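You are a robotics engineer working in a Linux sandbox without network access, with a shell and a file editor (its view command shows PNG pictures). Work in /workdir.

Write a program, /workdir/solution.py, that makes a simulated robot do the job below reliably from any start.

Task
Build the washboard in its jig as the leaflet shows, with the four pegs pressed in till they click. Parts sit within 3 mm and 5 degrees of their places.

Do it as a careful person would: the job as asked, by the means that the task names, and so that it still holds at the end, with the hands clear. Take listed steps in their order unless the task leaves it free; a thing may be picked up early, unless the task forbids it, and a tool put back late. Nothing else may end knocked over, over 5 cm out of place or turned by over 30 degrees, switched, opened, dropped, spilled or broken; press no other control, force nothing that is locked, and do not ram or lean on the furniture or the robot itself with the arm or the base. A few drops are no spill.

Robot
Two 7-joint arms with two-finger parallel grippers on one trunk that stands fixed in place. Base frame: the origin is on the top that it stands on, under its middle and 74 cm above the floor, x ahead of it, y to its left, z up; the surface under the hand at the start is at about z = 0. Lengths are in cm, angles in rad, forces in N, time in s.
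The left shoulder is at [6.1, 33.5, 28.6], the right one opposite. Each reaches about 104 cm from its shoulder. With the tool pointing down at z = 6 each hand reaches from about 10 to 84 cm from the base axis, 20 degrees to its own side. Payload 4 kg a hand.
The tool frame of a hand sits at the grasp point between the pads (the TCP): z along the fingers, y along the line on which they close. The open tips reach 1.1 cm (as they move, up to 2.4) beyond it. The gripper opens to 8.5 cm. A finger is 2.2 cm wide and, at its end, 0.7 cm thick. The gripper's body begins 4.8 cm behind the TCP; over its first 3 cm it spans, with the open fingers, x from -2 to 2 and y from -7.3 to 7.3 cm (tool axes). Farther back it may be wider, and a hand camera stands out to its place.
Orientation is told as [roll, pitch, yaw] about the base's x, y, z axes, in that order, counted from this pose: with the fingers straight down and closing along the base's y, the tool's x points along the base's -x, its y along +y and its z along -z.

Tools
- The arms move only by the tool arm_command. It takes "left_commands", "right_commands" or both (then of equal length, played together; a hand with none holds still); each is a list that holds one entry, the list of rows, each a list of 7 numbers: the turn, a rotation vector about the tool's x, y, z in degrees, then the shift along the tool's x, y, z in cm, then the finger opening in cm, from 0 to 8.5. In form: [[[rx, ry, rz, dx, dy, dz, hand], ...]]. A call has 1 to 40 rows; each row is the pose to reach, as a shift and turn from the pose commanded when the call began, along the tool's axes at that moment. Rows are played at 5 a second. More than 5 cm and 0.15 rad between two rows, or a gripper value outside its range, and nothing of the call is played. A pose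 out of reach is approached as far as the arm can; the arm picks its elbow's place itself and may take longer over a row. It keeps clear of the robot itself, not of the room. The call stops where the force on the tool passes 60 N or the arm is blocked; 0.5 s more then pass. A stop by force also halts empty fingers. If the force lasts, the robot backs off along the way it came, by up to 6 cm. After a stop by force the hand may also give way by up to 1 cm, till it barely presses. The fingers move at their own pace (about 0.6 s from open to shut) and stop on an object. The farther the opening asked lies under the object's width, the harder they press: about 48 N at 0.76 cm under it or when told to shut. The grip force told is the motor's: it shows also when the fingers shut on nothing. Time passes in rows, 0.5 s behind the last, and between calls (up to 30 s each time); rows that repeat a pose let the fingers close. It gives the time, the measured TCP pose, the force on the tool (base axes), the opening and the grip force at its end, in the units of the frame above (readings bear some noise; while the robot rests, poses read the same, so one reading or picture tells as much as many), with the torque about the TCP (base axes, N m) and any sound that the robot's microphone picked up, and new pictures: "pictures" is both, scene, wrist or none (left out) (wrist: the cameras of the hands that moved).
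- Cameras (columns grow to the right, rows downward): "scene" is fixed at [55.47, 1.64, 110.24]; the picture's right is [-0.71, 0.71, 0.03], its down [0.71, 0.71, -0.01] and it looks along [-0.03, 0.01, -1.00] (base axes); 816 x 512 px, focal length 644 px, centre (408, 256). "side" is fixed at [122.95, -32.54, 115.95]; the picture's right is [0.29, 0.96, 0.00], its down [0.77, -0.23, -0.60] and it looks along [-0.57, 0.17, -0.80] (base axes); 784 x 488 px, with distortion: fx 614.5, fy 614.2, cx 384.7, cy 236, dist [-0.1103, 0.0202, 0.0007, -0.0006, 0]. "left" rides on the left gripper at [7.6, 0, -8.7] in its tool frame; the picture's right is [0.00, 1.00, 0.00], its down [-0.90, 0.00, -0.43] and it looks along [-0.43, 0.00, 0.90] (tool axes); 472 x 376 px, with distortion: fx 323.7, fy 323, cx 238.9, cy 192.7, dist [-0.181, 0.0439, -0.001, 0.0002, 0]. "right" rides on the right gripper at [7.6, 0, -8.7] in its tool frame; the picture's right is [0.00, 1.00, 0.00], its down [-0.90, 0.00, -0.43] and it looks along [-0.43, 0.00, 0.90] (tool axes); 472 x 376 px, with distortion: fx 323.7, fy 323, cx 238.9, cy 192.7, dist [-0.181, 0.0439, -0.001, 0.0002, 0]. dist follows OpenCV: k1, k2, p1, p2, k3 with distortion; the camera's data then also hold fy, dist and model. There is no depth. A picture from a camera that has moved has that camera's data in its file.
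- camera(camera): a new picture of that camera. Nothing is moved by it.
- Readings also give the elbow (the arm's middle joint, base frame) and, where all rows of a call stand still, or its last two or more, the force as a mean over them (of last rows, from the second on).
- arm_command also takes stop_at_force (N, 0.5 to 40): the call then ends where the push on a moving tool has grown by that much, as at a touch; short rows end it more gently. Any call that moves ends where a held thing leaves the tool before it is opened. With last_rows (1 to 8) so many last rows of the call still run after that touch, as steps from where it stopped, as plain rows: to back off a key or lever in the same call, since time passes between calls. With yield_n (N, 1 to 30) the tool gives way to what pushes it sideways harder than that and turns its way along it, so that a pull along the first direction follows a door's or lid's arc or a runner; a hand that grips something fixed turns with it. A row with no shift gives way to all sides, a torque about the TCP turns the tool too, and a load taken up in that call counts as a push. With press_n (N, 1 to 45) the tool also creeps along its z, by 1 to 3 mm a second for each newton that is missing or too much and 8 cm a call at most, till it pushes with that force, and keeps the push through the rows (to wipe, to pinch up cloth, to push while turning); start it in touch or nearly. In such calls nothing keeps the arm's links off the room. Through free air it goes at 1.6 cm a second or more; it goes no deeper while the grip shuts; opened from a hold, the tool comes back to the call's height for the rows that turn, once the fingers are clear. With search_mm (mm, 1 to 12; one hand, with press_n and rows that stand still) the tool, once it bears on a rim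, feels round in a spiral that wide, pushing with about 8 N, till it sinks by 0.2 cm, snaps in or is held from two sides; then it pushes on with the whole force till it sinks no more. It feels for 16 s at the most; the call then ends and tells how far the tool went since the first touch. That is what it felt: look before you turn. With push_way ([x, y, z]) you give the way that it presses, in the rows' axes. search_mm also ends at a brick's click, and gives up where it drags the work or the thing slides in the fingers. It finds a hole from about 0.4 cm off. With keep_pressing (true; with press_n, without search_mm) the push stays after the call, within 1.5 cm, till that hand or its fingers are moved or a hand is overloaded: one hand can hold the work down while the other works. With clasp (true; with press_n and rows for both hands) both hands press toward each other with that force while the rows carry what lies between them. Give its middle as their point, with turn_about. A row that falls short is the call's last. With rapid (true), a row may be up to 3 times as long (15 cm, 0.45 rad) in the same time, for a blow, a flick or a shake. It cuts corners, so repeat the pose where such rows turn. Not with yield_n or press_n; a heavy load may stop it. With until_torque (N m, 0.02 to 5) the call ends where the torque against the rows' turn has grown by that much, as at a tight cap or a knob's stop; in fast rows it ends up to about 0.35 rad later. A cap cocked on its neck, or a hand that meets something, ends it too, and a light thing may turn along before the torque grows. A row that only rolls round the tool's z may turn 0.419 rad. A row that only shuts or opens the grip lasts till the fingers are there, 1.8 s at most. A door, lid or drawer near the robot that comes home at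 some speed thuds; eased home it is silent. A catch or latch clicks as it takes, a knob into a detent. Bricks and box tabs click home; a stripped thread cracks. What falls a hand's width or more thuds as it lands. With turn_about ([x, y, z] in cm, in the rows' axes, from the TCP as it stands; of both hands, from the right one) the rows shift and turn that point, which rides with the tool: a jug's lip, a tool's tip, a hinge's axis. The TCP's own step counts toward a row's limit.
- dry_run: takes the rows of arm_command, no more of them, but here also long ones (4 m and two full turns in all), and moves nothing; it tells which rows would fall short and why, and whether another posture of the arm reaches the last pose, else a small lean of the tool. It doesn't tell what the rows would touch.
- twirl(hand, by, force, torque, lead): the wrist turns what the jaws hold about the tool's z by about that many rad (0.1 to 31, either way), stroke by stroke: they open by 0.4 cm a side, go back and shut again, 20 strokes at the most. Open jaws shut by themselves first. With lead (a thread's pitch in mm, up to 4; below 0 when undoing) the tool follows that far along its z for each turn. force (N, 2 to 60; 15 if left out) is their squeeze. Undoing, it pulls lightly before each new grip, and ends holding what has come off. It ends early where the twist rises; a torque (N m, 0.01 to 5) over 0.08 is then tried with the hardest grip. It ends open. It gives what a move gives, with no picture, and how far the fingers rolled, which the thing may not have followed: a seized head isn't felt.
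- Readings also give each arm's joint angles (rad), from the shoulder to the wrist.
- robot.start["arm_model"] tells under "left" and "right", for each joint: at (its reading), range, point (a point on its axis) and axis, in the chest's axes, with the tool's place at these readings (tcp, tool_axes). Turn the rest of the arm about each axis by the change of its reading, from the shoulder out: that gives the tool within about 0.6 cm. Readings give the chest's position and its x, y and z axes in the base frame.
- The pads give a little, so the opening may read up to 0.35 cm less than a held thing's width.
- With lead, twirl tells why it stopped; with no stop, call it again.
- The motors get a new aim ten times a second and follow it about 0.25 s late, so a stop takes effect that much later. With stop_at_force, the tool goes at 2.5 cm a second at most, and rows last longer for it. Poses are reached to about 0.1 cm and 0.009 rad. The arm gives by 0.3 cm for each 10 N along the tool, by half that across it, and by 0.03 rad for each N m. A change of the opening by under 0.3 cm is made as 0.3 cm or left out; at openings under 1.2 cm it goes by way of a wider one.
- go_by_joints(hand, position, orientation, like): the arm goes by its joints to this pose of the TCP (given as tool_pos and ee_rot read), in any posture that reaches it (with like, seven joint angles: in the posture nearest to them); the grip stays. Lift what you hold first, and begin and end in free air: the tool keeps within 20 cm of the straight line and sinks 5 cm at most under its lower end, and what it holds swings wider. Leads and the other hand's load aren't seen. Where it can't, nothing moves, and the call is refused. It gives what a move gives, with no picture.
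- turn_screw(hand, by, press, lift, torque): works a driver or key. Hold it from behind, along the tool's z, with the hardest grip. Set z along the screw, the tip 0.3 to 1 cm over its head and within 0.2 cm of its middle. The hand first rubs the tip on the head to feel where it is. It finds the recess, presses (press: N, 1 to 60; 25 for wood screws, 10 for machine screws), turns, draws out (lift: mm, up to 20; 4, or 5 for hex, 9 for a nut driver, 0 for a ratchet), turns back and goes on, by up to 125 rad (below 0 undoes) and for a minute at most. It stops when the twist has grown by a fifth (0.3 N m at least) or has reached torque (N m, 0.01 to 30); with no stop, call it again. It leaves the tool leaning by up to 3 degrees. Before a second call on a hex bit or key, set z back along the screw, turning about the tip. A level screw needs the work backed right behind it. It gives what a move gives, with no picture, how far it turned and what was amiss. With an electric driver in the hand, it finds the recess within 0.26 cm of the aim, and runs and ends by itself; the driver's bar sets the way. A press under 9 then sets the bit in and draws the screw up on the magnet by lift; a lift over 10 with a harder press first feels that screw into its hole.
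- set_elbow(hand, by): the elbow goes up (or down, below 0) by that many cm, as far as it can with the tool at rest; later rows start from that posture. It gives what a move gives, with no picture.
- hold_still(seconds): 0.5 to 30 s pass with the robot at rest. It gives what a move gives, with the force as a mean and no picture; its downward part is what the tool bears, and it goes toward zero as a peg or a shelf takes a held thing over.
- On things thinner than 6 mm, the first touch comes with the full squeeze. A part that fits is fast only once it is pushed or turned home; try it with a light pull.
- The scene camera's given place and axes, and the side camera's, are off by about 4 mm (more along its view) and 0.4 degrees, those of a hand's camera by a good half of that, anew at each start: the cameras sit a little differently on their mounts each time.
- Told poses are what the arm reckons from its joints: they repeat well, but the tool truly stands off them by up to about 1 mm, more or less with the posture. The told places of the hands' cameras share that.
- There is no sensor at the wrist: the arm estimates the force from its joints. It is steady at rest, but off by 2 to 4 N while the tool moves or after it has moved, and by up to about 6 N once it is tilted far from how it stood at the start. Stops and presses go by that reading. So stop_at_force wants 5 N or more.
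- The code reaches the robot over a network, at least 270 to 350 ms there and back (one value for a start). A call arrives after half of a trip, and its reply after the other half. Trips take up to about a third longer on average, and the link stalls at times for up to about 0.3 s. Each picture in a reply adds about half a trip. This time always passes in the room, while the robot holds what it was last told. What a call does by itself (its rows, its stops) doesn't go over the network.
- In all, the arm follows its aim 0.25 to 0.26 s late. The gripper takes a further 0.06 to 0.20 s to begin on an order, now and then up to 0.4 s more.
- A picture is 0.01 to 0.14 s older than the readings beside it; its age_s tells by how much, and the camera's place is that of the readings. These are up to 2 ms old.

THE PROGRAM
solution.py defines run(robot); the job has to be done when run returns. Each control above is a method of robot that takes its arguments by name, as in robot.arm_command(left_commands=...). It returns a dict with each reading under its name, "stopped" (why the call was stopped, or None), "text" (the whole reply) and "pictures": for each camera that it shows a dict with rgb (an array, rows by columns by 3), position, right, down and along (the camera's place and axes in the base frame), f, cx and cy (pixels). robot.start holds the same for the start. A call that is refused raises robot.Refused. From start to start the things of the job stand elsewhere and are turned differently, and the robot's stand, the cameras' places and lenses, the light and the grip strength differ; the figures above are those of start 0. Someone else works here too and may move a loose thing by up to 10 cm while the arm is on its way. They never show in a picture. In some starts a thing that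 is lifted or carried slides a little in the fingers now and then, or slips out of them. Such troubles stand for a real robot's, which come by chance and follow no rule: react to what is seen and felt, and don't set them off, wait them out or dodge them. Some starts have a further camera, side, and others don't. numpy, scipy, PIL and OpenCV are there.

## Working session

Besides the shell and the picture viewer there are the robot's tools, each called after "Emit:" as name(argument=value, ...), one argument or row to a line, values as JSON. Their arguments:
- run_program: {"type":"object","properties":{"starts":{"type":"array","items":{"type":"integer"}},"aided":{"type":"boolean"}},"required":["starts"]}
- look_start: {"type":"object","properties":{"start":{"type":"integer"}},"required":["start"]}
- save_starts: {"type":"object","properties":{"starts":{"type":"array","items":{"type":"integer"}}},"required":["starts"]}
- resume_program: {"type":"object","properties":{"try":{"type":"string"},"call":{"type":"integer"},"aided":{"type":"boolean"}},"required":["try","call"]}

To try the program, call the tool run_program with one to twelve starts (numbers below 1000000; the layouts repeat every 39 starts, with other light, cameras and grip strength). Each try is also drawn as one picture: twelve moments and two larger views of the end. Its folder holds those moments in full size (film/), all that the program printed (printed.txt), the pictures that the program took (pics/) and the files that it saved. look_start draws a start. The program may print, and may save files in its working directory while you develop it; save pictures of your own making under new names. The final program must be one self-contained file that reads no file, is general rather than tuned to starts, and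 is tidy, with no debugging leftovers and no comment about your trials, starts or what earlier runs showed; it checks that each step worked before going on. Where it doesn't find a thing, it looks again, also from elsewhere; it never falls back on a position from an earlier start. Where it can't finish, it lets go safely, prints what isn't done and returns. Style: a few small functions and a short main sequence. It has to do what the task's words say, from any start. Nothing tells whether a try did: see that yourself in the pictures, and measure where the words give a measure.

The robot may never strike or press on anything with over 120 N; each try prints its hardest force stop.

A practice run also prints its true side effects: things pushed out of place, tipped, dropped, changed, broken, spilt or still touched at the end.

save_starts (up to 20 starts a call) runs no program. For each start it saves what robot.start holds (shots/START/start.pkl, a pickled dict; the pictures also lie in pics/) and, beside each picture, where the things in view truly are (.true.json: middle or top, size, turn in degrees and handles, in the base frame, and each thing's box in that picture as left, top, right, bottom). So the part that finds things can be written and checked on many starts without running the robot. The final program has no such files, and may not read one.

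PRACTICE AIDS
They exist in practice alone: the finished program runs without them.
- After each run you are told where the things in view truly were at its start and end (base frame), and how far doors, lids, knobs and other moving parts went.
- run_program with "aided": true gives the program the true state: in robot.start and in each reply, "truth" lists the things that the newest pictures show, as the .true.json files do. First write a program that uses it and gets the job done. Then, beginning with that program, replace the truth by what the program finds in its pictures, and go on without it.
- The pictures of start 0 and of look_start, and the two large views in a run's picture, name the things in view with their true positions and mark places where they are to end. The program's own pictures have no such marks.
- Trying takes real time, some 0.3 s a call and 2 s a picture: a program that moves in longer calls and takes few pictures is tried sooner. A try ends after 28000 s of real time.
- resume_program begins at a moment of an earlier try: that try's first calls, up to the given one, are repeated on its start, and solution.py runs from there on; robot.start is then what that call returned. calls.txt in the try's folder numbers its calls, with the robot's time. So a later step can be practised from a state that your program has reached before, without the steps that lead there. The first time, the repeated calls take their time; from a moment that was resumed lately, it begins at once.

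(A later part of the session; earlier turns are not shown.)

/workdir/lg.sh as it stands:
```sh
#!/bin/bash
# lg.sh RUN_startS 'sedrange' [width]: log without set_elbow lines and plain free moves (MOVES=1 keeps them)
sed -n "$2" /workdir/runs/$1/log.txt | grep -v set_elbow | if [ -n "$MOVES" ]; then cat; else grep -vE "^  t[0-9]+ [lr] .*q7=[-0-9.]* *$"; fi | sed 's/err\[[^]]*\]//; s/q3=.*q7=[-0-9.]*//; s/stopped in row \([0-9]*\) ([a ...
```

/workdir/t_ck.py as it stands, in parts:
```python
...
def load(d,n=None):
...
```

Emit:
run_program(
  starts=[92,94,99,100,101,102,103,104,105,106,107,108],
)

```text
start 92: the program ran to its end; ended at 556 s after 311 calls; force stops 0; side effects: none; picture: runs/030_start92/film.png
truly, at the start (base frame, cm): washboard jig middle [41.7, -5.0, 1.0], turned 135.0 degrees; washboard leg middle [53.8, 9.1, 1.8], turned 132.0 degrees; washboard leg middle [48.9, 4.7, 1.8], turned 132.0 degrees; washboard rail middle [74.5, -19.2, 9.4], turned 135.0 degrees; washboard rail middle [69.9, -23.7, 9.4], turned 135.0 degrees; washboard rail middle [65.4, -28.2, 9.4], turned 135.0 degrees; washboard rail middle [60.9, -32.7, 9.4], turned 135.0 degrees; head board middle [23.5, 22.1, 7.3], turned 135.0 degrees; ribbed panel middle [17.7, 16.3, 7.3], turned 135.0 degrees; peg middle [69.6, -14.4, 2.2], turned 135.0 degrees; peg middle [64.4, -14.0, 1.0], turned 50.0 degrees; peg middle [66.4, -34.9, 1.0], turned -174.0 degrees; peg middle [56.1, -27.9, 2.2], turned 135.0 degrees; rail board middle [65.4, -23.7, 1.5], turned 135.0 degrees; leg board middle [51.3, 6.9, 0.4], turned 132.0 degrees; washboard leaflet middle [26.0, -22.1, 13.3], turned 129.0 degrees
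truly, at the end (base frame, cm): washboard jig middle [41.7, -5.0, 1.0], turned 135.0 degrees; washboard leg middle [41.7, -5.1, 2.0], turned 135.0 degrees; washboard leg middle [48.9, 4.7, 1.8], turned 132.0 degrees; washboard rail middle [34.2, 2.4, 9.5], turned 135.0 degrees; washboard rail middle [47.4, -10.8, 9.5], turned -46.0 degrees; washboard rail middle [52.4, -15.8, 9.5], turned -45.0 degrees; washboard rail middle [43.8, -7.2, 9.5], turned -45.0 degrees; head board middle [49.8, -13.3, 9.5], turned 135.0 degrees; ribbed panel middle [17.7, 16.3, 7.3], turned 135.0 degrees; peg middle [69.7, -14.4, 2.2], turned 135.0 degrees; peg middle [64.4, -14.0, 1.0], turned 50.0 degrees; peg middle [66.4, -34.9, 1.0], turned -174.0 degrees; peg middle [56.1, -27.9, 2.2], turned 135.0 degrees; washboard leaflet middle [26.0, -22.1, 13.3], turned 129.0 degrees
the ribbed panel is not where it was
the left arm was stopped on its way: out of reach
the left arm was stopped on its way: out of reach
the left arm was stopped on its way: out of reach
the left arm was stopped on its way: out of reach
the left arm was stopped on its way: out of reach
the left arm was stopped on its way: out of reach
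the left arm was stopped on its way: out of reach
the left arm was stopped on its way: out of reach
the left arm was stopped on its way: out of reach
the left arm was stopped on its way: out of reach
the left arm was stopped on its way: out of reach
not in place: 1 x leg, 1 x ribbed panel, 4 x peg

start 94: the program ran to its end; ended at 1189 s after 629 calls; force stops 0; side effects: none; picture: runs/030_start94/film.png
truly, at the start (base frame, cm): washboard jig middle [46.0, -3.0, 1.0], turned 90.0 degrees; washboard leg middle [65.7, 0.3, 1.8], turned -80.0 degrees; washboard leg middle [57.0, -3.1, 1.8], turned 90.0 degrees; washboard rail middle [59.1, -36.2, 9.4], turned 90.0 degrees; washboard rail middle [52.7, -36.2, 9.4], turned 90.0 degrees; washboard rail middle [46.3, -36.2, 9.4], turned 90.0 degrees; washboard rail middle [39.9, -36.2, 9.4], turned 90.0 degrees; head board middle [51.9, 28.4, 7.3], turned 83.0 degrees; ribbed panel middle [43.8, 29.5, 7.3], turned 83.0 degrees; peg middle [59.1, -29.4, 2.2], turned 90.0 degrees; peg middle [51.9, -25.1, 0.9], turned 28.0 degrees; peg middle [37.5, -23.4, 1.0], turned -127.0 degrees; peg middle [39.9, -29.4, 2.2], turned 90.0 degrees; washboard leaflet middle [23.5, 6.1, 13.3], turned 100.0 degrees; rail board middle [49.5, -33.0, 1.5], turned 90.0 degrees; leg board middle [60.3, -3.1, 0.4], turned 90.0 degrees
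truly, at the end (base frame, cm): washboard jig middle [46.0, -3.0, 1.0], turned 90.0 degrees; washboard leg middle [46.0, -3.0, 17.0], turned 90.0 degrees; washboard leg middle [46.0, -3.0, 2.0], turned 90.0 degrees; washboard rail middle [46.0, -11.0, 9.5], turned 89.0 degrees; washboard rail middle [46.0, -18.2, 9.5], turned 89.0 degrees; washboard rail middle [46.0, -6.0, 9.5], turned 90.0 degrees; washboard rail middle [46.1, 7.5, 9.5], turned -90.0 degrees; head board middle [46.0, -14.6, 9.5], turned 90.0 degrees; ribbed panel middle [46.1, 0.7, 9.5], turned 90.0 degrees; peg middle [46.0, -11.0, 18.0], turned 42.0 degrees; peg middle [46.0, -6.0, 18.0], turned 130.0 degrees; peg middle [46.1, 7.5, 18.0], turned -27.0 degrees; peg middle [46.0, -18.2, 18.0], turned -147.0 degrees; rail board middle [49.5, -33.0, 1.5], turned 90.0 degrees; panel board middle [47.7, 29.0, 1.6], turned 83.0 degrees
the washboard is built

start 99: the program ran to its end; ended at 1377 s after 742 calls; force stops 0; side effects: none; picture: runs/030_start99/film.png
truly, at the start (base frame, cm): washboard jig middle [46.0, -3.0, 1.0], turned 90.0 degrees; washboard leg middle [65.2, -2.4, 1.8], turned 94.0 degrees; washboard leg middle [58.6, -2.8, 1.8], turned 94.0 degrees; washboard rail middle [59.1, -36.2, 9.4], turned 90.0 degrees; washboard rail middle [52.7, -36.2, 9.4], turned 90.0 degrees; washboard rail middle [46.3, -36.2, 9.4], turned 90.0 degrees; washboard rail middle [39.9, -36.2, 9.4], turned 90.0 degrees; head board middle [52.5, 29.0, 7.3], turned 94.0 degrees; ribbed panel middle [44.3, 28.4, 7.3], turned 94.0 degrees; peg middle [58.7, -31.9, 1.8], turned 150.0 degrees; peg middle [57.0, -27.4, 1.8], turned 19.0 degrees; peg middle [40.7, -40.8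, 1.0], turned -6.0 degrees; peg middle [39.9, -29.4, 2.2], turned 90.0 degrees; rail board middle [49.5, -33.0, 1.5], turned 90.0 degrees; washboard leaflet middle [22.0, 4.6, 13.3], turned 97.0 degrees; leg board middle [61.9, -2.6, 0.4], turned 94.0 degrees
truly, at the end (base frame, cm): washboard jig middle [46.0, -3.0, 1.0], turned 90.0 degrees; washboard leg middle [46.0, -2.8, 17.0], turned 90.0 degrees; washboard leg middle [46.0, -2.9, 2.0], turned 90.0 degrees; washboard rail middle [46.1, -10.8, 9.5], turned 90.0 degrees; washboard rail middle [46.0, -18.1, 9.5], turned 90.0 degrees; washboard rail middle [46.0, -5.9, 9.5], turned -90.0 degrees; washboard rail middle [45.9, 7.7, 9.5], turned -90.0 degrees; head board middle [46.1, -14.4, 9.5], turned 90.0 degrees; ribbed panel middle [46.0, 1.0, 9.5], turned 90.0 degrees; peg middle [46.0, -5.9, 18.0], turned 76.0 degrees; peg middle [45.9, 7.7, 18.0], turned -56.0 degrees; peg middle [46.1, -10.8, 18.0], turned 89.0 degrees; peg middle [46.0, -18.1, 18.0], turned 166.0 degrees; rail board middle [49.6, -32.9, 1.5], turned 90.0 degrees; panel board middle [48.3, 28.7, 1.6], turned 94.0 degrees
the washboard is built

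start 100: the program ran to its end; ended at 1300 s after 715 calls; force stops 0; side effects: none; picture: runs/030_start100/film.png
truly, at the start (base frame, cm): washboard jig middle [46.0, -3.0, 1.0], turned 90.0 degrees; washboard leg middle [66.4, 4.9, 1.4], turned -91.0 degrees; washboard leg middle [60.7, -2.0, 1.8], turned -89.0 degrees; washboard rail middle [59.1, -36.2, 9.4], turned 90.0 degrees; washboard rail middle [52.7, -36.2, 9.4], turned 90.0 degrees; washboard rail middle [46.3, -36.2, 9.4], turned 90.0 degrees; washboard rail middle [39.9, -36.2, 9.4], turned 90.0 degrees; head board middle [52.2, 29.0, 7.3], turned 90.0 degrees; ribbed panel middle [44.0, 29.0, 7.3], turned 90.0 degrees; peg middle [59.1, -29.4, 2.2], turned 90.0 degrees; peg middle [55.6, -26.9, 1.8], turned -4.0 degrees; peg middle [50.7, -24.6, 0.9], turned 64.0 degrees; peg middle [39.9, -29.4, 2.2], turned 90.0 degrees; rail board middle [49.5, -33.0, 1.5], turned 90.0 degrees; washboard leaflet middle [21.5, -4.8, 13.3], turned 85.0 degrees; leg board middle [58.8, 0.4, 0.4], turned 91.0 degrees
truly, at the end (base frame, cm): washboard jig middle [46.0, -3.0, 1.0], turned 90.0 degrees; washboard leg middle [46.1, -3.0, 17.0], turned 90.0 degrees; washboard leg middle [46.1, -3.1, 2.0], turned 90.0 degrees; washboard rail middle [46.1, -18.3, 9.5], turned 90.0 degrees; washboard rail middle [46.1, -11.0, 9.5], turned 90.0 degrees; washboard rail middle [46.1, -6.1, 9.5], turned -90.0 degrees; washboard rail middle [46.0, 7.5, 9.5], turned -89.0 degrees; head board middle [46.2, -14.7, 9.5], turned -90.0 degrees; ribbed panel middle [46.1, 0.7, 9.5], turned 90.0 degrees; peg middle [46.1, -11.0, 18.0], turned 26.0 degrees; peg middle [46.0, 7.5, 18.0], turned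 -21.0 degrees; peg middle [46.1, -6.1, 18.0], turned 27.0 degrees; peg middle [46.1, -18.3, 18.0], turned -168.0 degrees; rail board middle [49.5, -33.0, 1.5], turned 90.0 degrees; panel board middle [48.1, 29.0, 1.6], turned 90.0 degrees
the fingers met something beside the leg
the washboard is built

start 101: the program ran to its end; ended at 1165 s after 648 calls; force stops 0; side effects: none; picture: runs/030_start101/film.png
truly, at the start (base frame, cm): washboard jig middle [41.0, 2.0, 1.0], turned 90.0 degrees; washboard leg middle [60.2, -0.3, 1.8], turned 93.0 degrees; washboard leg middle [54.6, -0.9, 1.8], turned -91.0 degrees; washboard rail middle [54.1, -31.2, 9.4], turned 90.0 degrees; washboard rail middle [47.7, -31.2, 9.4], turned 90.0 degrees; washboard rail middle [41.3, -31.2, 9.4], turned 90.0 degrees; washboard rail middle [34.9, -31.2, 9.4], turned 90.0 degrees; head board middle [47.4, 33.4, 7.3], turned 82.0 degrees; ribbed panel middle [39.3, 34.5, 7.3], turned 82.0 degrees; peg middle [50.5, -24.4, 1.8], turned 21.0 degrees; peg middle [57.8, -24.4, 1.0], turned -5.0 degrees; peg middle [45.0, -34.9, 1.7], turned 8.0 degrees; peg middle [34.9, -24.4, 2.2], turned 90.0 degrees; leg board middle [56.9, -0.5, 0.4], turned 93.0 degrees; rail board middle [44.5, -28.0, 1.5], turned 90.0 degrees; washboard leaflet middle [16.0, 5.2, 13.3], turned 89.0 degrees
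truly, at the end (base frame, cm): washboard jig middle [41.0, 2.0, 1.0], turned 90.0 degrees; washboard leg middle [41.1, 2.0, 17.0], turned 90.0 degrees; washboard leg middle [41.1, 2.1, 2.0], turned 90.0 degrees; washboard rail middle [41.1, -13.2, 9.5], turned -90.0 degrees; washboard rail middle [41.1, -5.9, 9.5], turned -89.0 degrees; washboard rail middle [41.1, -0.9, 9.5], turned -90.0 degrees; washboard rail middle [41.1, 12.6, 9.5], turned -91.0 degrees; head board middle [41.2, -9.6, 9.5], turned -90.0 degrees; ribbed panel middle [41.1, 5.8, 9.5], turned 90.0 degrees; peg middle [41.1, -0.9, 18.0], turned 122.0 degrees; peg middle [41.1, 12.6, 18.0], turned -41.0 degrees; peg middle [41.1, -13.1, 18.0], turned -132.0 degrees; peg middle [41.1, -5.9, 18.0], turned 14.0 degrees; panel board middle [43.3, 34.0, 1.6], turned 82.0 degrees; rail board middle [44.6, -28.5, 1.5], turned 88.0 degrees
the washboard is built

start 102: the program ran to its end; ended at 1180 s after 639 calls; force stops 0; side effects: none; picture: runs/030_start102/film.png
truly, at the start (base frame, cm): washboard jig middle [42.7, -4.9, 1.0], turned 90.0 degrees; washboard leg middle [65.3, -1.5, 1.8], turned 85.0 degrees; washboard leg middle [58.8, -0.9, 1.8], turned 85.0 degrees; washboard rail middle [59.1, -36.2, 9.4], turned 90.0 degrees; washboard rail middle [52.7, -36.2, 9.4], turned 90.0 degrees; washboard rail middle [46.3, -36.2, 9.4], turned 90.0 degrees; washboard rail middle [39.9, -36.2, 9.4], turned 90.0 degrees; head board middle [52.1, 29.4, 7.3], turned 91.0 degrees; ribbed panel middle [43.9, 29.2, 7.3], turned 91.0 degrees; peg middle [55.2, -31.0, 1.8], turned 32.0 degrees; peg middle [62.8, -27.9, 1.0], turned -19.0 degrees; peg middle [46.7, -41.7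, 1.0], turned 129.0 degrees; peg middle [39.9, -29.4, 2.2], turned 90.0 degrees; leg board middle [62.0, -1.2, 0.4], turned 85.0 degrees; washboard leaflet middle [21.4, -0.2, 13.3], turned 97.0 degrees; rail board middle [49.5, -33.0, 1.5], turned 90.0 degrees
truly, at the end (base frame, cm): washboard jig middle [42.7, -4.9, 1.0], turned 90.0 degrees; washboard leg middle [42.7, -5.0, 17.0], turned 91.0 degrees; washboard leg middle [42.7, -5.0, 2.0], turned 90.0 degrees; washboard rail middle [42.8, -13.0, 9.5], turned 90.0 degrees; washboard rail middle [42.8, -20.2, 9.5], turned 90.0 degrees; washboard rail middle [42.8, -8.0, 9.5], turned -90.0 degrees; washboard rail middle [42.7, 5.5, 9.5], turned -89.0 degrees; head board middle [42.9, -16.6, 9.5], turned -90.0 degrees; ribbed panel middle [42.8, -1.3, 9.5], turned 91.0 degrees; peg middle [42.7, 5.5, 18.0], turned -11.0 degrees; peg middle [42.8, -8.0, 18.0], turned 122.0 degrees; peg middle [42.8, -13.0, 18.0], turned 93.0 degrees; peg middle [42.8, -20.2, 18.0], turned 158.0 degrees; rail board middle [49.5, -33.0, 1.5], turned 90.0 degrees; panel board middle [47.9, 29.3, 1.6], turned 91.0 degrees
the washboard is built

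start 103: the program ran to its end; ended at 1146 s after 605 calls; force stops 0; side effects: none; picture: runs/030_start103/film.png
truly, at the start (base frame, cm): washboard jig middle [41.7, -5.0, 1.0], turned 135.0 degrees; washboard leg middle [45.8, 18.7, 1.8], turned -41.0 degrees; washboard leg middle [49.3, 6.5, 1.8], turned 138.0 degrees; washboard rail middle [74.5, -19.2, 9.4], turned 135.0 degrees; washboard rail middle [69.9, -23.7, 9.4], turned 135.0 degrees; washboard rail middle [65.4, -28.2, 9.4], turned 135.0 degrees; washboard rail middle [60.9, -32.7, 9.4], turned 135.0 degrees; head board middle [22.9, 22.5, 7.3], turned 138.0 degrees; ribbed panel middle [17.3, 16.5, 7.3], turned 138.0 degrees; peg middle [68.5, -17.6, 1.8], turned -136.0 degrees; peg middle [61.4, -13.5, 0.9], turned 107.0 degrees; peg middle [68.3, -33.3, 1.0], turned 57.0 degrees; peg middle [56.1, -27.9, 2.2], turned 135.0 degrees; pen pot middle [44.5, -72.8, 4.9], turned 155.0 degrees; leg board middle [51.5, 8.9, 0.4], turned 138.0 degrees; washboard leaflet middle [23.1, -19.7, 13.3], turned 143.0 degrees
truly, at the end (base frame, cm): washboard jig middle [41.7, -5.0, 1.0], turned 135.0 degrees; washboard leg middle [41.8, -5.0, 17.0], turned 135.0 degrees; washboard leg middle [41.8, -5.0, 2.0], turned 135.0 degrees; washboard rail middle [34.5, 2.4, 9.5], turned 135.0 degrees; washboard rail middle [43.9, -7.2, 9.5], turned -45.0 degrees; washboard rail middle [52.6, -15.8, 9.5], turned 135.0 degrees; washboard rail middle [47.5, -10.7, 9.5], turned 135.0 degrees; head board middle [50.0, -13.3, 9.5], turned 135.0 degrees; ribbed panel middle [39.2, -2.4, 9.5], turned 135.0 degrees; peg middle [34.5, 2.4, 18.0], turned 118.0 degrees; peg middle [43.9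, -7.1, 18.0], turned -49.0 degrees; peg middle [52.6, -15.8, 18.0], turned -76.0 degrees; peg middle [47.5, -10.7, 18.0], turned 76.0 degrees; washboard leaflet middle [23.1, -19.7, 13.3], turned 143.0 degrees
the washboard is built

start 104: the program ran to its end; ended at 1535 s after 812 calls; force stops 0; side effects: none; picture: runs/030_start104/film.png
truly, at the start (base frame, cm): washboard jig middle [46.0, -3.0, 1.0], turned 90.0 degrees; washboard leg middle [66.2, -3.0, 1.8], turned -81.0 degrees; washboard leg middle [57.2, -3.0, 1.8], turned 90.0 degrees; washboard rail middle [58.8, -36.8, 9.4], turned 89.0 degrees; washboard rail middle [52.4, -36.7, 9.4], turned 89.0 degrees; washboard rail middle [46.0, -36.6, 9.4], turned 89.0 degrees; washboard rail middle [39.6, -36.5, 9.4], turned 89.0 degrees; head board middle [52.8, 28.8, 7.3], turned 86.0 degrees; ribbed panel middle [44.6, 29.3, 7.3], turned 86.0 degrees; peg middle [55.0, -30.6, 1.8], turned -95.0 degrees; peg middle [55.2, -25.3, 0.9], turned 88.0 degrees; peg middle [35.7, -32.5, 1.0], turned 104.0 degrees; peg middle [39.7, -29.7, 2.2], turned 89.0 degrees; washboard leaflet middle [20.9, 1.8, 13.3], turned 103.0 degrees; leg board middle [60.5, -3.0, 0.4], turned 90.0 degrees; rail board middle [49.3, -33.5, 1.5], turned 89.0 degrees
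truly, at the end (base frame, cm): washboard jig middle [46.0, -3.0, 1.0], turned 90.0 degrees; washboard leg middle [45.9, -2.9, 17.0], turned 90.0 degrees; washboard leg middle [45.9, -2.9, 2.0], turned 90.0 degrees; washboard rail middle [46.0, -10.9, 9.5], turned 90.0 degrees; washboard rail middle [45.9, -18.1, 9.5], turned 90.0 degrees; washboard rail middle [45.9, -5.9, 9.5], turned 90.0 degrees; washboard rail middle [45.9, 7.7, 9.5], turned -90.0 degrees; head board middle [46.0, -14.4, 9.5], turned -90.0 degrees; ribbed panel middle [45.9, 0.9, 9.5], turned -90.0 degrees; peg middle [46.0, -10.9, 18.0], turned 133.0 degrees; peg middle [45.9, 7.7, 18.0], turned -96.0 degrees; peg middle [45.9, -5.9, 18.0], turned -123.0 degrees; peg middle [45.9, -18.1, 18.0], turned -88.0 degrees; rail board middle [49.2, -33.5, 1.5], turned 89.0 degrees; panel board middle [48.5, 29.1, 1.6], turned 86.0 degrees
the rail slipped out of the hand
the washboard is built

start 105: the program ran to its end; ended at 1440 s after 760 calls; force stops 0; side effects: none; picture: runs/030_start105/film.png
truly, at the start (base frame, cm): washboard jig middle [46.0, -3.0, 1.0], turned 90.0 degrees; washboard leg middle [63.8, 7.5, 1.8], turned 92.0 degrees; washboard leg middle [56.5, 1.0, 1.8], turned 89.0 degrees; washboard rail middle [59.1, -36.2, 9.4], turned 90.0 degrees; washboard rail middle [52.7, -36.2, 9.4], turned 90.0 degrees; washboard rail middle [46.3, -36.2, 9.4], turned 90.0 degrees; washboard rail middle [39.9, -36.2, 9.4], turned 90.0 degrees; head board middle [52.2, 29.0, 7.3], turned 90.0 degrees; ribbed panel middle [44.0, 29.0, 7.3], turned 90.0 degrees; peg middle [56.4, -32.2, 1.8], turned 161.0 degrees; peg middle [62.7, -32.3, 1.0], turned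 49.0 degrees; peg middle [37.9, -22.3, 1.0], turned 30.0 degrees; peg middle [39.9, -29.4, 2.2], turned 90.0 degrees; washboard leaflet middle [20.8, 2.1, 13.3], turned 85.0 degrees; leg board middle [59.3, -3.4, 0.4], turned 87.0 degrees; rail board middle [49.5, -33.0, 1.5], turned 90.0 degrees
truly, at the end (base frame, cm): washboard jig middle [46.0, -3.0, 1.0], turned 90.0 degrees; washboard leg middle [46.1, -2.9, 17.0], turned 90.0 degrees; washboard leg middle [46.1, -2.9, 2.0], turned 90.0 degrees; washboard rail middle [46.1, -10.9, 9.5], turned -90.0 degrees; washboard rail middle [46.1, -18.1, 9.5], turned 90.0 degrees; washboard rail middle [46.1, -5.9, 9.5], turned -90.0 degrees; washboard rail middle [46.1, 7.6, 9.5], turned -90.0 degrees; head board middle [46.1, -14.4, 9.5], turned 90.0 degrees; ribbed panel middle [46.2, 0.9, 9.5], turned 90.0 degrees; peg middle [46.1, 7.7, 18.0], turned -91.0 degrees; peg middle [46.1, -10.9, 18.0], turned 88.0 degrees; peg middle [46.1, -5.9, 18.0], turned -22.0 degrees; peg middle [46.1, -18.1, 18.0], turned -166.0 degrees; rail board middle [49.4, -33.0, 1.5], turned 90.0 degrees; panel board middle [48.0, 29.0, 1.6], turned 90.0 degrees
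the peg has moved
the washboard is built

start 106: the program ran to its end; ended at 1269 s after 678 calls; force stops 0; side effects: none; picture: runs/030_start106/film.png
truly, at the start (base frame, cm): washboard jig middle [47.8, -0.6, 1.0], turned 94.0 degrees; washboard leg middle [65.9, -7.8, 1.8], turned -102.0 degrees; washboard leg middle [57.2, -3.0, 1.8], turned 90.0 degrees; washboard rail middle [59.1, -36.2, 9.4], turned 90.0 degrees; washboard rail middle [52.7, -36.2, 9.4], turned 90.0 degrees; washboard rail middle [46.3, -36.2, 9.4], turned 90.0 degrees; washboard rail middle [39.9, -36.2, 9.4], turned 90.0 degrees; head board middle [52.2, 29.0, 7.3], turned 90.0 degrees; ribbed panel middle [44.0, 29.0, 7.3], turned 90.0 degrees; peg middle [57.0, -27.3, 1.7], turned -146.0 degrees; peg middle [56.5, -40.7, 1.0], turned -138.0 degrees; peg middle [48.4, -27.2, 1.7], turned -41.0 degrees; peg middle [39.9, -29.4, 2.2], turned 90.0 degrees; washboard leaflet middle [21.6, -0.9, 13.3], turned 108.0 degrees; rail board middle [49.5, -33.0, 1.5], turned 90.0 degrees; leg board middle [60.5, -3.0, 0.4], turned 90.0 degrees
truly, at the end (base frame, cm): washboard jig middle [47.8, -0.6, 1.0], turned 94.0 degrees; washboard leg middle [47.8, -0.7, 2.0], turned 94.0 degrees; washboard leg middle [47.7, -0.7, 17.0], turned 94.0 degrees; washboard rail middle [48.3, -8.7, 9.5], turned 94.0 degrees; washboard rail middle [48.8, -15.9, 9.5], turned 94.0 degrees; washboard rail middle [48.0, -3.7, 9.5], turned -86.0 degrees; washboard rail middle [47.0, 9.7, 9.5], turned -85.0 degrees; head board middle [48.5, -12.4, 9.5], turned 94.0 degrees; ribbed panel middle [47.5, 3.0, 9.5], turned -86.0 degrees; peg middle [48.0, -3.7, 18.0], turned 77.0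 degrees; peg middle [47.0, 9.7, 18.0], turned 106.0 degrees; peg middle [48.3, -8.6, 18.0], turned 131.0 degrees; peg middle [48.8, -15.9, 18.0], turned 178.0 degrees; rail board middle [49.5, -33.0, 1.5], turned 90.0 degrees; panel board middle [47.9, 29.0, 1.6], turned 90.0 degrees
the washboard is built

start 107: the program ran to its end; ended at 2223 s after 1214 calls; force stops 0; side effects: none; picture: runs/030_start107/film.png
truly, at the start (base frame, cm): washboard jig middle [41.7, -5.0, 1.0], turned 135.0 degrees; washboard leg middle [59.0, 6.6, 1.7], turned -52.0 degrees; washboard leg middle [51.3, 3.7, 1.8], turned 133.0 degrees; washboard rail middle [74.8, -19.5, 9.4], turned 135.0 degrees; washboard rail middle [70.3, -24.0, 9.4], turned 135.0 degrees; washboard rail middle [65.7, -28.5, 9.4], turned 135.0 degrees; washboard rail middle [61.2, -33.0, 9.4], turned 135.0 degrees; head board middle [23.5, 22.4, 7.3], turned 132.0 degrees; ribbed panel middle [17.5, 16.9, 7.3], turned 132.0 degrees; peg middle [70.0, -14.7, 2.2], turned 135.0 degrees; peg middle [73.9, -13.1, 1.0], turned -75.0 degrees; peg middle [59.4, -19.0, 1.0], turned -120.0 degrees; peg middle [56.4, -28.2, 2.2], turned 135.0 degrees; leg board middle [51.6, 4.8, 0.4], turned 134.0 degrees; panel board middle [20.4, 19.6, 1.6], turned 132.0 degrees; washboard leaflet middle [25.6, -22.3, 13.3], turned 125.0 degrees
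truly, at the end (base frame, cm): washboard jig middle [41.7, -4.9, 1.0], turned 135.0 degrees; washboard leg middle [41.7, -4.8, 17.0], turned 135.0 degrees; washboard leg middle [41.7, -4.8, 2.0], turned 135.0 degrees; washboard rail middle [34.3, 2.6, 9.5], turned 135.0 degrees; washboard rail middle [43.8, -6.9, 9.5], turned -45.0 degrees; washboard rail middle [52.4, -15.5, 9.5], turned 135.0 degrees; washboard rail middle [47.4, -10.5, 9.5], turned 135.0 degrees; head board middle [50.0, -13.0, 9.5], turned 135.0 degrees; ribbed panel middle [39.1, -2.2, 9.5], turned -45.0 degrees; peg middle [34.3, 2.6, 18.0], turned 24.0 degrees; peg middle [43.8, -6.9, 18.0], turned -180.0 degrees; peg middle [47.4, -10.5, 18.0], turned -47.0 degrees; peg middle [52.5, -15.5, 18.0], turned 172.0 degrees; washboard leaflet middle [25.6, -22.3, 13.3], turned 125.0 degrees
the head board does not go into its place
the head board has turned in the hand
the fingers met something beside the head board
the right arm has no free way
the ribbed panel did not come up with the hand
the peg slipped out of the hand
the washboard is built

start 108: the program ran to its end; ended at 1820 s after 923 calls; force stops 0; side effects: none; picture: runs/030_start108/film.png
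truly, at the start (base frame, cm): washboard jig middle [41.0, 2.0, 1.0], turned 90.0 degrees; washboard leg middle [58.4, 2.5, 1.8], turned 86.0 degrees; washboard leg middle [51.8, 2.9, 1.8], turned 86.0 degrees; washboard rail middle [54.1, -31.2, 9.4], turned 90.0 degrees; washboard rail middle [47.7, -31.2, 9.4], turned 90.0 degrees; washboard rail middle [41.3, -31.2, 9.4], turned 90.0 degrees; washboard rail middle [34.9, -31.2, 9.4], turned 90.0 degrees; head board middle [47.0, 33.5, 7.3], turned 94.0 degrees; ribbed panel middle [38.8, 32.9, 7.3], turned 94.0 degrees; peg middle [53.1, -26.8, 1.7], turned -102.0 degrees; peg middle [50.1, -20.2, 1.0], turned 8.0 degrees; peg middle [37.9, -36.7, 1.0], turned -144.0 degrees; peg middle [34.9, -24.4, 2.2], turned 90.0 degrees; rail board middle [44.5, -28.0, 1.5], turned 90.0 degrees; leg board middle [55.1, 2.7, 0.4], turned 86.0 degrees; washboard leaflet middle [16.4, 0.6, 13.3], turned 89.0 degrees
truly, at the end (base frame, cm): washboard jig middle [41.0, 2.0, 1.0], turned 90.0 degrees; washboard leg middle [41.0, 1.9, 2.0], turned 90.0 degrees; washboard leg middle [41.0, 1.9, 17.0], turned 90.0 degrees; washboard rail middle [40.9, -13.3, 9.5], turned 90.0 degrees; washboard rail middle [41.0, -6.1, 9.5], turned 91.0 degrees; washboard rail middle [41.0, -1.1, 9.5], turned -90.0 degrees; washboard rail middle [40.9, 12.4, 9.5], turned -90.0 degrees; head board middle [40.9, -9.7, 9.5], turned 89.0 degrees; ribbed panel middle [41.0, 5.6, 9.5], turned 90.0 degrees; peg middle [41.0, -1.1, 18.0], turned 45.0 degrees; peg middle [50.1, -20.2, 1.0], turned 8.0 degrees; peg middle [41.0, -6.1, 18.0], turned 91.0 degrees; peg middle [40.9, -13.2, 18.0], turned -101.0 degrees; panel board middle [42.8, 33.2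, 1.6], turned 94.0 degrees; rail board middle [44.5, -28.0, 1.5], turned 90.0 degrees
the peg is not where it was
the peg is not where it was
the peg is not where it was
the peg is not where it was
the peg is not where it was
the peg is not where it was
the peg is not where it was
not in place: 1 x peg
```

```bash
cd /workdir; n=$(grep -n "not where it was" runs/030_start92/log.txt | head -1 | cut -d: -f1); MOVES=1 ./lg.sh 030_start92 "$((n-14)),$((n+14))p" 260; grep -n "FOUND" runs/030_start92/log.txt | cut -c1-150
```

```text
 fit#60 head board sup 0.66 -> [49.74 -13.39 9.50 | 0.0 0.0 134.8] delta [-0.00 0.07 0.05 | 0.0 -0.0 -0.0]
== checkpoint 270 ['rail']
#### put_in ribbed panel
 t488 r n18 [41.93 -35.98 39.99 | lean 0.1 -0.1 yaw 89.7] F[-0.3, 0.6, 0.4] gap 8.52/0 
 t491 l n8 [32.88 33.85 40.06 | lean 0.2 -0.1 yaw -141.5] F[-0.8, -0.7, -1.9] gap 8.52/0 
 t494 l n8 [22.22 31.54 40.03 | lean -0.1 -0.1 yaw 160.3] F[-0.8, 0.6, -0.7] gap 8.52/0 
 t496 l n8 [11.64 29.15 40.04 | lean 0.1 -0.1 yaw 101.9] F[-0.1, -1.4, -1.3] gap 8.52/0 
 t498 l n8 [1.09 26.80 40.03 | lean 0.1 -0.2 yaw 43.7] F[0.6, 0.9, -1.5] gap 8.52/0 
 t502 l n12 [-6.86 25.03 29.28 | lean -0.0 0.1 yaw 0.1] F[-1.0, -1.2, -0.2] gap 8.52/0 
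 t506 l n5 [-6.82 29.95 29.27 | lean -0.1 0.1 yaw 0.0] F[-1.0, 1.3, -0.4] gap 8.52/0 
 t508 l n5 [-6.95 34.95 29.28 | lean -0.1 0.1 yaw 0.0] F[-0.8, -1.7, 0.1] gap 8.52/0 
 fit#61 ribbed panel BEST sup 0.23 -> [1.32 30.26 7.31 | -1.9 -9.0 160.2] delta [-1.06 -0.71 0.02 | -6.7 0.1 -3.5]
the ribbed panel is not where it was
 t513 l n2 [-6.91 34.98 31.99 | lean -0.1 0.2 yaw 0.0] F[0.6, -1.3, 0.5] gap 8.52/0 
 t516 l n16 [9.33 35.25 40.03 | lean -0.2 -0.0 yaw -29.7] F[-0.9, -1.0, -0.3] gap 8.52/0 left hand out of reach, approached as far as the arm can: row 11 (row 11: joint 6 at its end (1 is at the shoulder); short by 0.9 cm and 0.035 rad)
 t517 l n3 [2.72 35.14 40.01 | lean 0.3 -0.4 yaw -18.1] F[-3.2, 0.3, -1.0] gap 8.52/0 
the left arm was stopped on its way: out of reach
== checkpoint 286 ['rail']
#### survey
 t519 l n13 [9.36 35.26 39.97 | lean 0.2 0.0 yaw -30.3] F[-1.2, -0.1, 0.3] gap 8.52/0 left hand out of reach, approached as far as the arm can: row 4 (row 4: joint 6 at its end (1 is at the shoulder); short by 0.8 cm and 0.017 rad)
 t521 l n3 [2.81 35.19 40.01 | lean -0.1 -0.2 yaw -17.9] F[0.6, -0.9, -0.8] gap 8.52/0 
the left arm was stopped on its way: out of reach
 t522 l n1 [2.85 35.20 40.01 | lean 0.0 0.1 yaw -18.0] F[0.9, -1.5, -0.5] gap 8.52/0 
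 t524 l n13 [9.28 35.30 40.06 | lean -0.1 -0.1 yaw -29.6] F[-1.5, -0.8, -1.3] gap 8.52/0 left hand out of reach, approached as far as the arm can: row 4 (row 4: joint 6 at its end (1 is at the shoulder); short by 0.9 cm and 0.035 rad)
 t525 l n3 [2.76 35.18 39.92 | lean -0.1 -0.1 yaw -18.4] F[0.0, -0.1, -2.7] gap 8.52/0 
the left arm was stopped on its way: out of reach
== checkpoint 291 ['rail']
30:  FOUND leg  [48.80 4.48 2.07 | -1.3 -1.5 132.5] axis [-0.03 -0.01  1.  ] score/odds [(2.49, 1.5)]
31:  FOUND leg  [53.62 8.86 1.94 | -0.4 -1.3 132.1] axis [-0.01 -0.01  1.  ] score/odds [(2.5, 1.5)]
32:  FOUND jig  [41.64 -5.12 0.01 | 0.0 -0.0 135.0] axis [ 0. -0.  1.] score/odds [(2.94, 1.76)]
33:  FOUND head board  [23.44 21.92 7.29 | 1.2 2.3 134.4] axis [0.03 0.02 1.  ] score/odds [(3.59, 2.16)]
34:  FOUND leaflet  [25.95 -22.22 0.00 | 0.0 0.0 129.0] axis [0. 0. 1.] score/odds [(3.82, 2.29)]
35:  FOUND rail  [65.30 -28.24 9.40 | 0.0 -0.0 136.1] axis [ 0. -0.  1.] score/odds [(4.18, 2.51)]
36:  FOUND rail  [74.33 -19.21 9.40 | -0.1 0.1 135.0] axis [-0.  0.  1.] score/odds [(3.99, 2.39)]
37:  FOUND rail  [69.82 -23.74 9.40 | -0.1 0.2 135.7] axis [-0.  0.  1.] score/odds [(3.85, 2.31)]
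38:  FOUND rail  [60.80 -32.79 9.41 | -0.1 0.1 135.5] axis [-0.  0.  1.] score/odds [(3.6, 2.16)]
39:  FOUND ribbed panel  [0.10 29.87 7.28 | -0.4 0.4 163.9] axis [-0.    0.01  1.  ] score/odds [(2.41, 2.41)]
40:  FOUND rail tray  [65.31 -23.79 -0.00 | -0.0 -0.0 135.1] axis [-0. -0.  1.] score/odds [(3.69, 3.69)]
41:  NOTFOUND panel tray 1 views [1, 2, 3, 4, 5, 6, 7, 8, 9, 10]
42:  FOUND leg tray  [51.27 6.73 -0.01 | -0.0 -0.0 -47.8] axis [0. 0. 1.] score/odds [(3.75, 3.75)]
```

```bash
cd /workdir && grep -n "FOUND peg\|peg AT\|not where\|PICK peg\|#### survey" runs/030_start108/log.txt | cut -c1-190
```

```text
8:#### survey
377:#### survey
421:  FOUND peg fallen [34.75 -24.45 2.30 | 0.0 0.0 0.0] axis [0. 0. 1.] score/odds [(2.97, 2.97)]
422:  FOUND peg fallen [37.41 -37.11 0.20 | 0.0 0.0 0.0] axis [0. 0. 1.] score/odds [(2.77, 2.77)]
423:  FOUND peg fallen [50.08 -20.11 1.10 | 0.0 0.0 0.0] axis [0. 0. 1.] score/odds [(2.57, 2.57)]
424:  FOUND peg fallen [52.75 -26.78 1.10 | 0.0 0.0 0.0] axis [0. 0. 1.] score/odds [(2.36, 2.36)]
433:    fit#97 peg AT [ 34.75 -24.45   2.9 ] axis [ 0. -0.  1.] views [138, 139, 140] sup 0.85 -> [34.83 -24.49 2.18 | 0.0 0.0 -3.2] delta [0.08 -0.04 -0.72 | 0.0 0.0 -3.2]
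434:    PICK peg left slant 0 w3.1 [34.83 -24.49 2.18 | 0.0 0.0 -3.2] [34.86 -23.79 4.68 | lean 0.0 0.0 yaw -93.2]
498:    fit#104 peg AT [ 37.41 -37.11   0.8 ] axis [-0.81 -0.59 -0.  ] views [149, 150, 151] sup 0.74 -> [37.72 -36.74 0.94 | 106.7 34.6 -106.7] delta [0.31 0.38 0.14 | 106.7 34.6 -106.7]
499:    PICK peg right slant 90 w3.1 [37.72 -36.74 0.94 | 106.7 34.6 -106.7] [37.67 -37.43 2.92 | lean 12.1 8.8 yaw 35.9]
529:    fit#109 peg AT [55.22  3.2   1.7 ] axis [0.08 1.   0.  ] views [156, 157, 158] sup 0.84 -> [55.42 2.55 1.72 | -66.1 71.3 66.1] delta [0.20 -0.66 0.02 | -66.1 71.3 66.1]
530:    PICK peg left slant 75 w3.1 [55.42 2.55 1.72 | -66.1 71.3 66.1] [55.52 3.86 3.61 | lean -15.0 1.1 yaw -94.3]
590:    fit#117 peg AT [ 50.08 -20.11   1.7 ] axis [ 0.99 -0.13 -0.  ] views [168, 169, 170] sup 0.44 -> [50.01 -20.50 0.94 | 5.9 89.9 -5.9] delta [-0.06 -0.39 -0.76 | 5.9 89.9 -5.9]
591:the peg is not where it was
596:#### survey
634:  FOUND peg fallen [52.75 -26.78 1.10 | 0.0 0.0 0.0] axis [0. 0. 1.] score/odds [(2.31, 2.31)]
635:  FOUND peg fallen [44.08 -16.45 0.20 | 0.0 0.0 0.0] axis [0. 0. 1.] score/odds [(1.8, 1.8)]
650:    fit#130 peg AT [ 52.75 -26.78   1.7 ] axis [-0.98  0.2  -0.  ] views [184, 185, 186] sup 0.61 -> [52.99 -26.80 1.74 | -121.2 12.2 121.2] delta [0.24 -0.02 0.04 | -121.2 12.2 121.2]
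651:    PICK peg right slant 90 w3.5 [52.99 -26.80 1.74 | -121.2 12.2 121.2] [53.08 -26.34 3.51 | lean -14.7 3.0 yaw -101.5]
675:    fit#135 peg AT [55.1   3.14  1.65] axis [ 0.09  1.   -0.  ] views [191, 192, 193] sup 0.82 -> [55.23 2.55 1.72 | -65.6 71.6 65.6] delta [0.12 -0.59 0.07 | -65.6 71.6 65.6]
676:    PICK peg left slant 75 w3.1 [55.23 2.55 1.72 | -65.6 71.6 65.6] [55.34 3.87 3.61 | lean -14.9 1.3 yaw 85.0]
735:    fit#142 peg AT [ 44.08 -16.45   0.8 ] axis [ 0.02  0.78 -0.62] views [203, 204, 205] sup 0.32 -> [44.08 -16.58 1.13 | -95.4 97.4 46.0] delta [-0.00 -0.13 0.33 | -95.4 97.4 46.0]
736:the peg is not where it was
740:#### survey
778:  FOUND peg fallen [41.08 -17.45 2.30 | 0.0 0.0 0.0] axis [0. 0. 1.] score/odds [(1.47, 1.47)]
786:    fit#155 peg AT [ 41.08 -17.45   2.9 ] axis [ 0.03 -0.99 -0.1 ] views [219, 220, 221] sup 0.24 -> [41.25 -15.31 1.81 | 72.1 74.6 -65.1] delta [0.17 2.14 -1.09 | 72.1 74.6 -65.1]
787:the peg is not where it was
791:#### survey
826:  FOUND peg fallen [58.64 0.60 18.40 | 0.0 0.0 0.0] axis [0. 0. 1.] score/odds [(1.89, 1.51)]
834:    fit#168 peg AT [58.64  0.6  19.  ] axis [ 0.8   0.   -0.59] views [235, 236, 237] sup 0.11 -> [56.62 2.06 20.16 | -0.0 126.4 0.0] delta [-2.02 1.45 1.16 | -0.0 126.4 0.0]
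835:the peg is not where it was
841:#### survey
879:  FOUND peg fallen [47.08 -34.11 0.20 | 0.0 0.0 0.0] axis [0. 0. 1.] score/odds [(1.55, 1.55)]
889:    fit#181 peg AT [ 47.08 -34.11   0.8 ] axis [0.84 0.55 0.  ] views [251, 252, 253] sup 0.12 -> [47.22 -34.26 0.55 | -26.2 87.2 26.2] delta [0.14 -0.15 -0.25 | -26.2 87.2 26.2]
890:the peg is not where it was
895:#### survey
933:  FOUND peg fallen [45.75 -56.78 2.30 | 0.0 0.0 0.0] axis [0. 0. 1.] score/odds [(1.98, 1.98)]
938:the peg is not where it was
944:#### survey
982:  FOUND peg fallen [44.08 -58.45 0.20 | 0.0 0.0 0.0] axis [0. 0. 1.] score/odds [(1.6, 1.6)]
987:the peg is not where it was
```

```bash
cd /workdir && OMP_NUM_THREADS=1 python3 showfit.py 5 400 030/108:117 030/108:142@1 030/108:130@1 030/108:104@1; python3 - <<'E'
import pickle,cv2,numpy as np
ims=[pickle.load(open(f'runs/030_start92/view{n:03d}.pkl','rb'))['pic']['rgb'][:,:,::-1] for n in (1,4,5,9,10)]
ims.append(cv2.resize(cv2.imread('runs/030_start92/film/00_0s.png'),(472,376)))
cv2.imwrite('v/b.png',np.vstack([np.hstack(ims[:3]),np.hstack(ims[3:])]))
E
```

```text
(no output)
```

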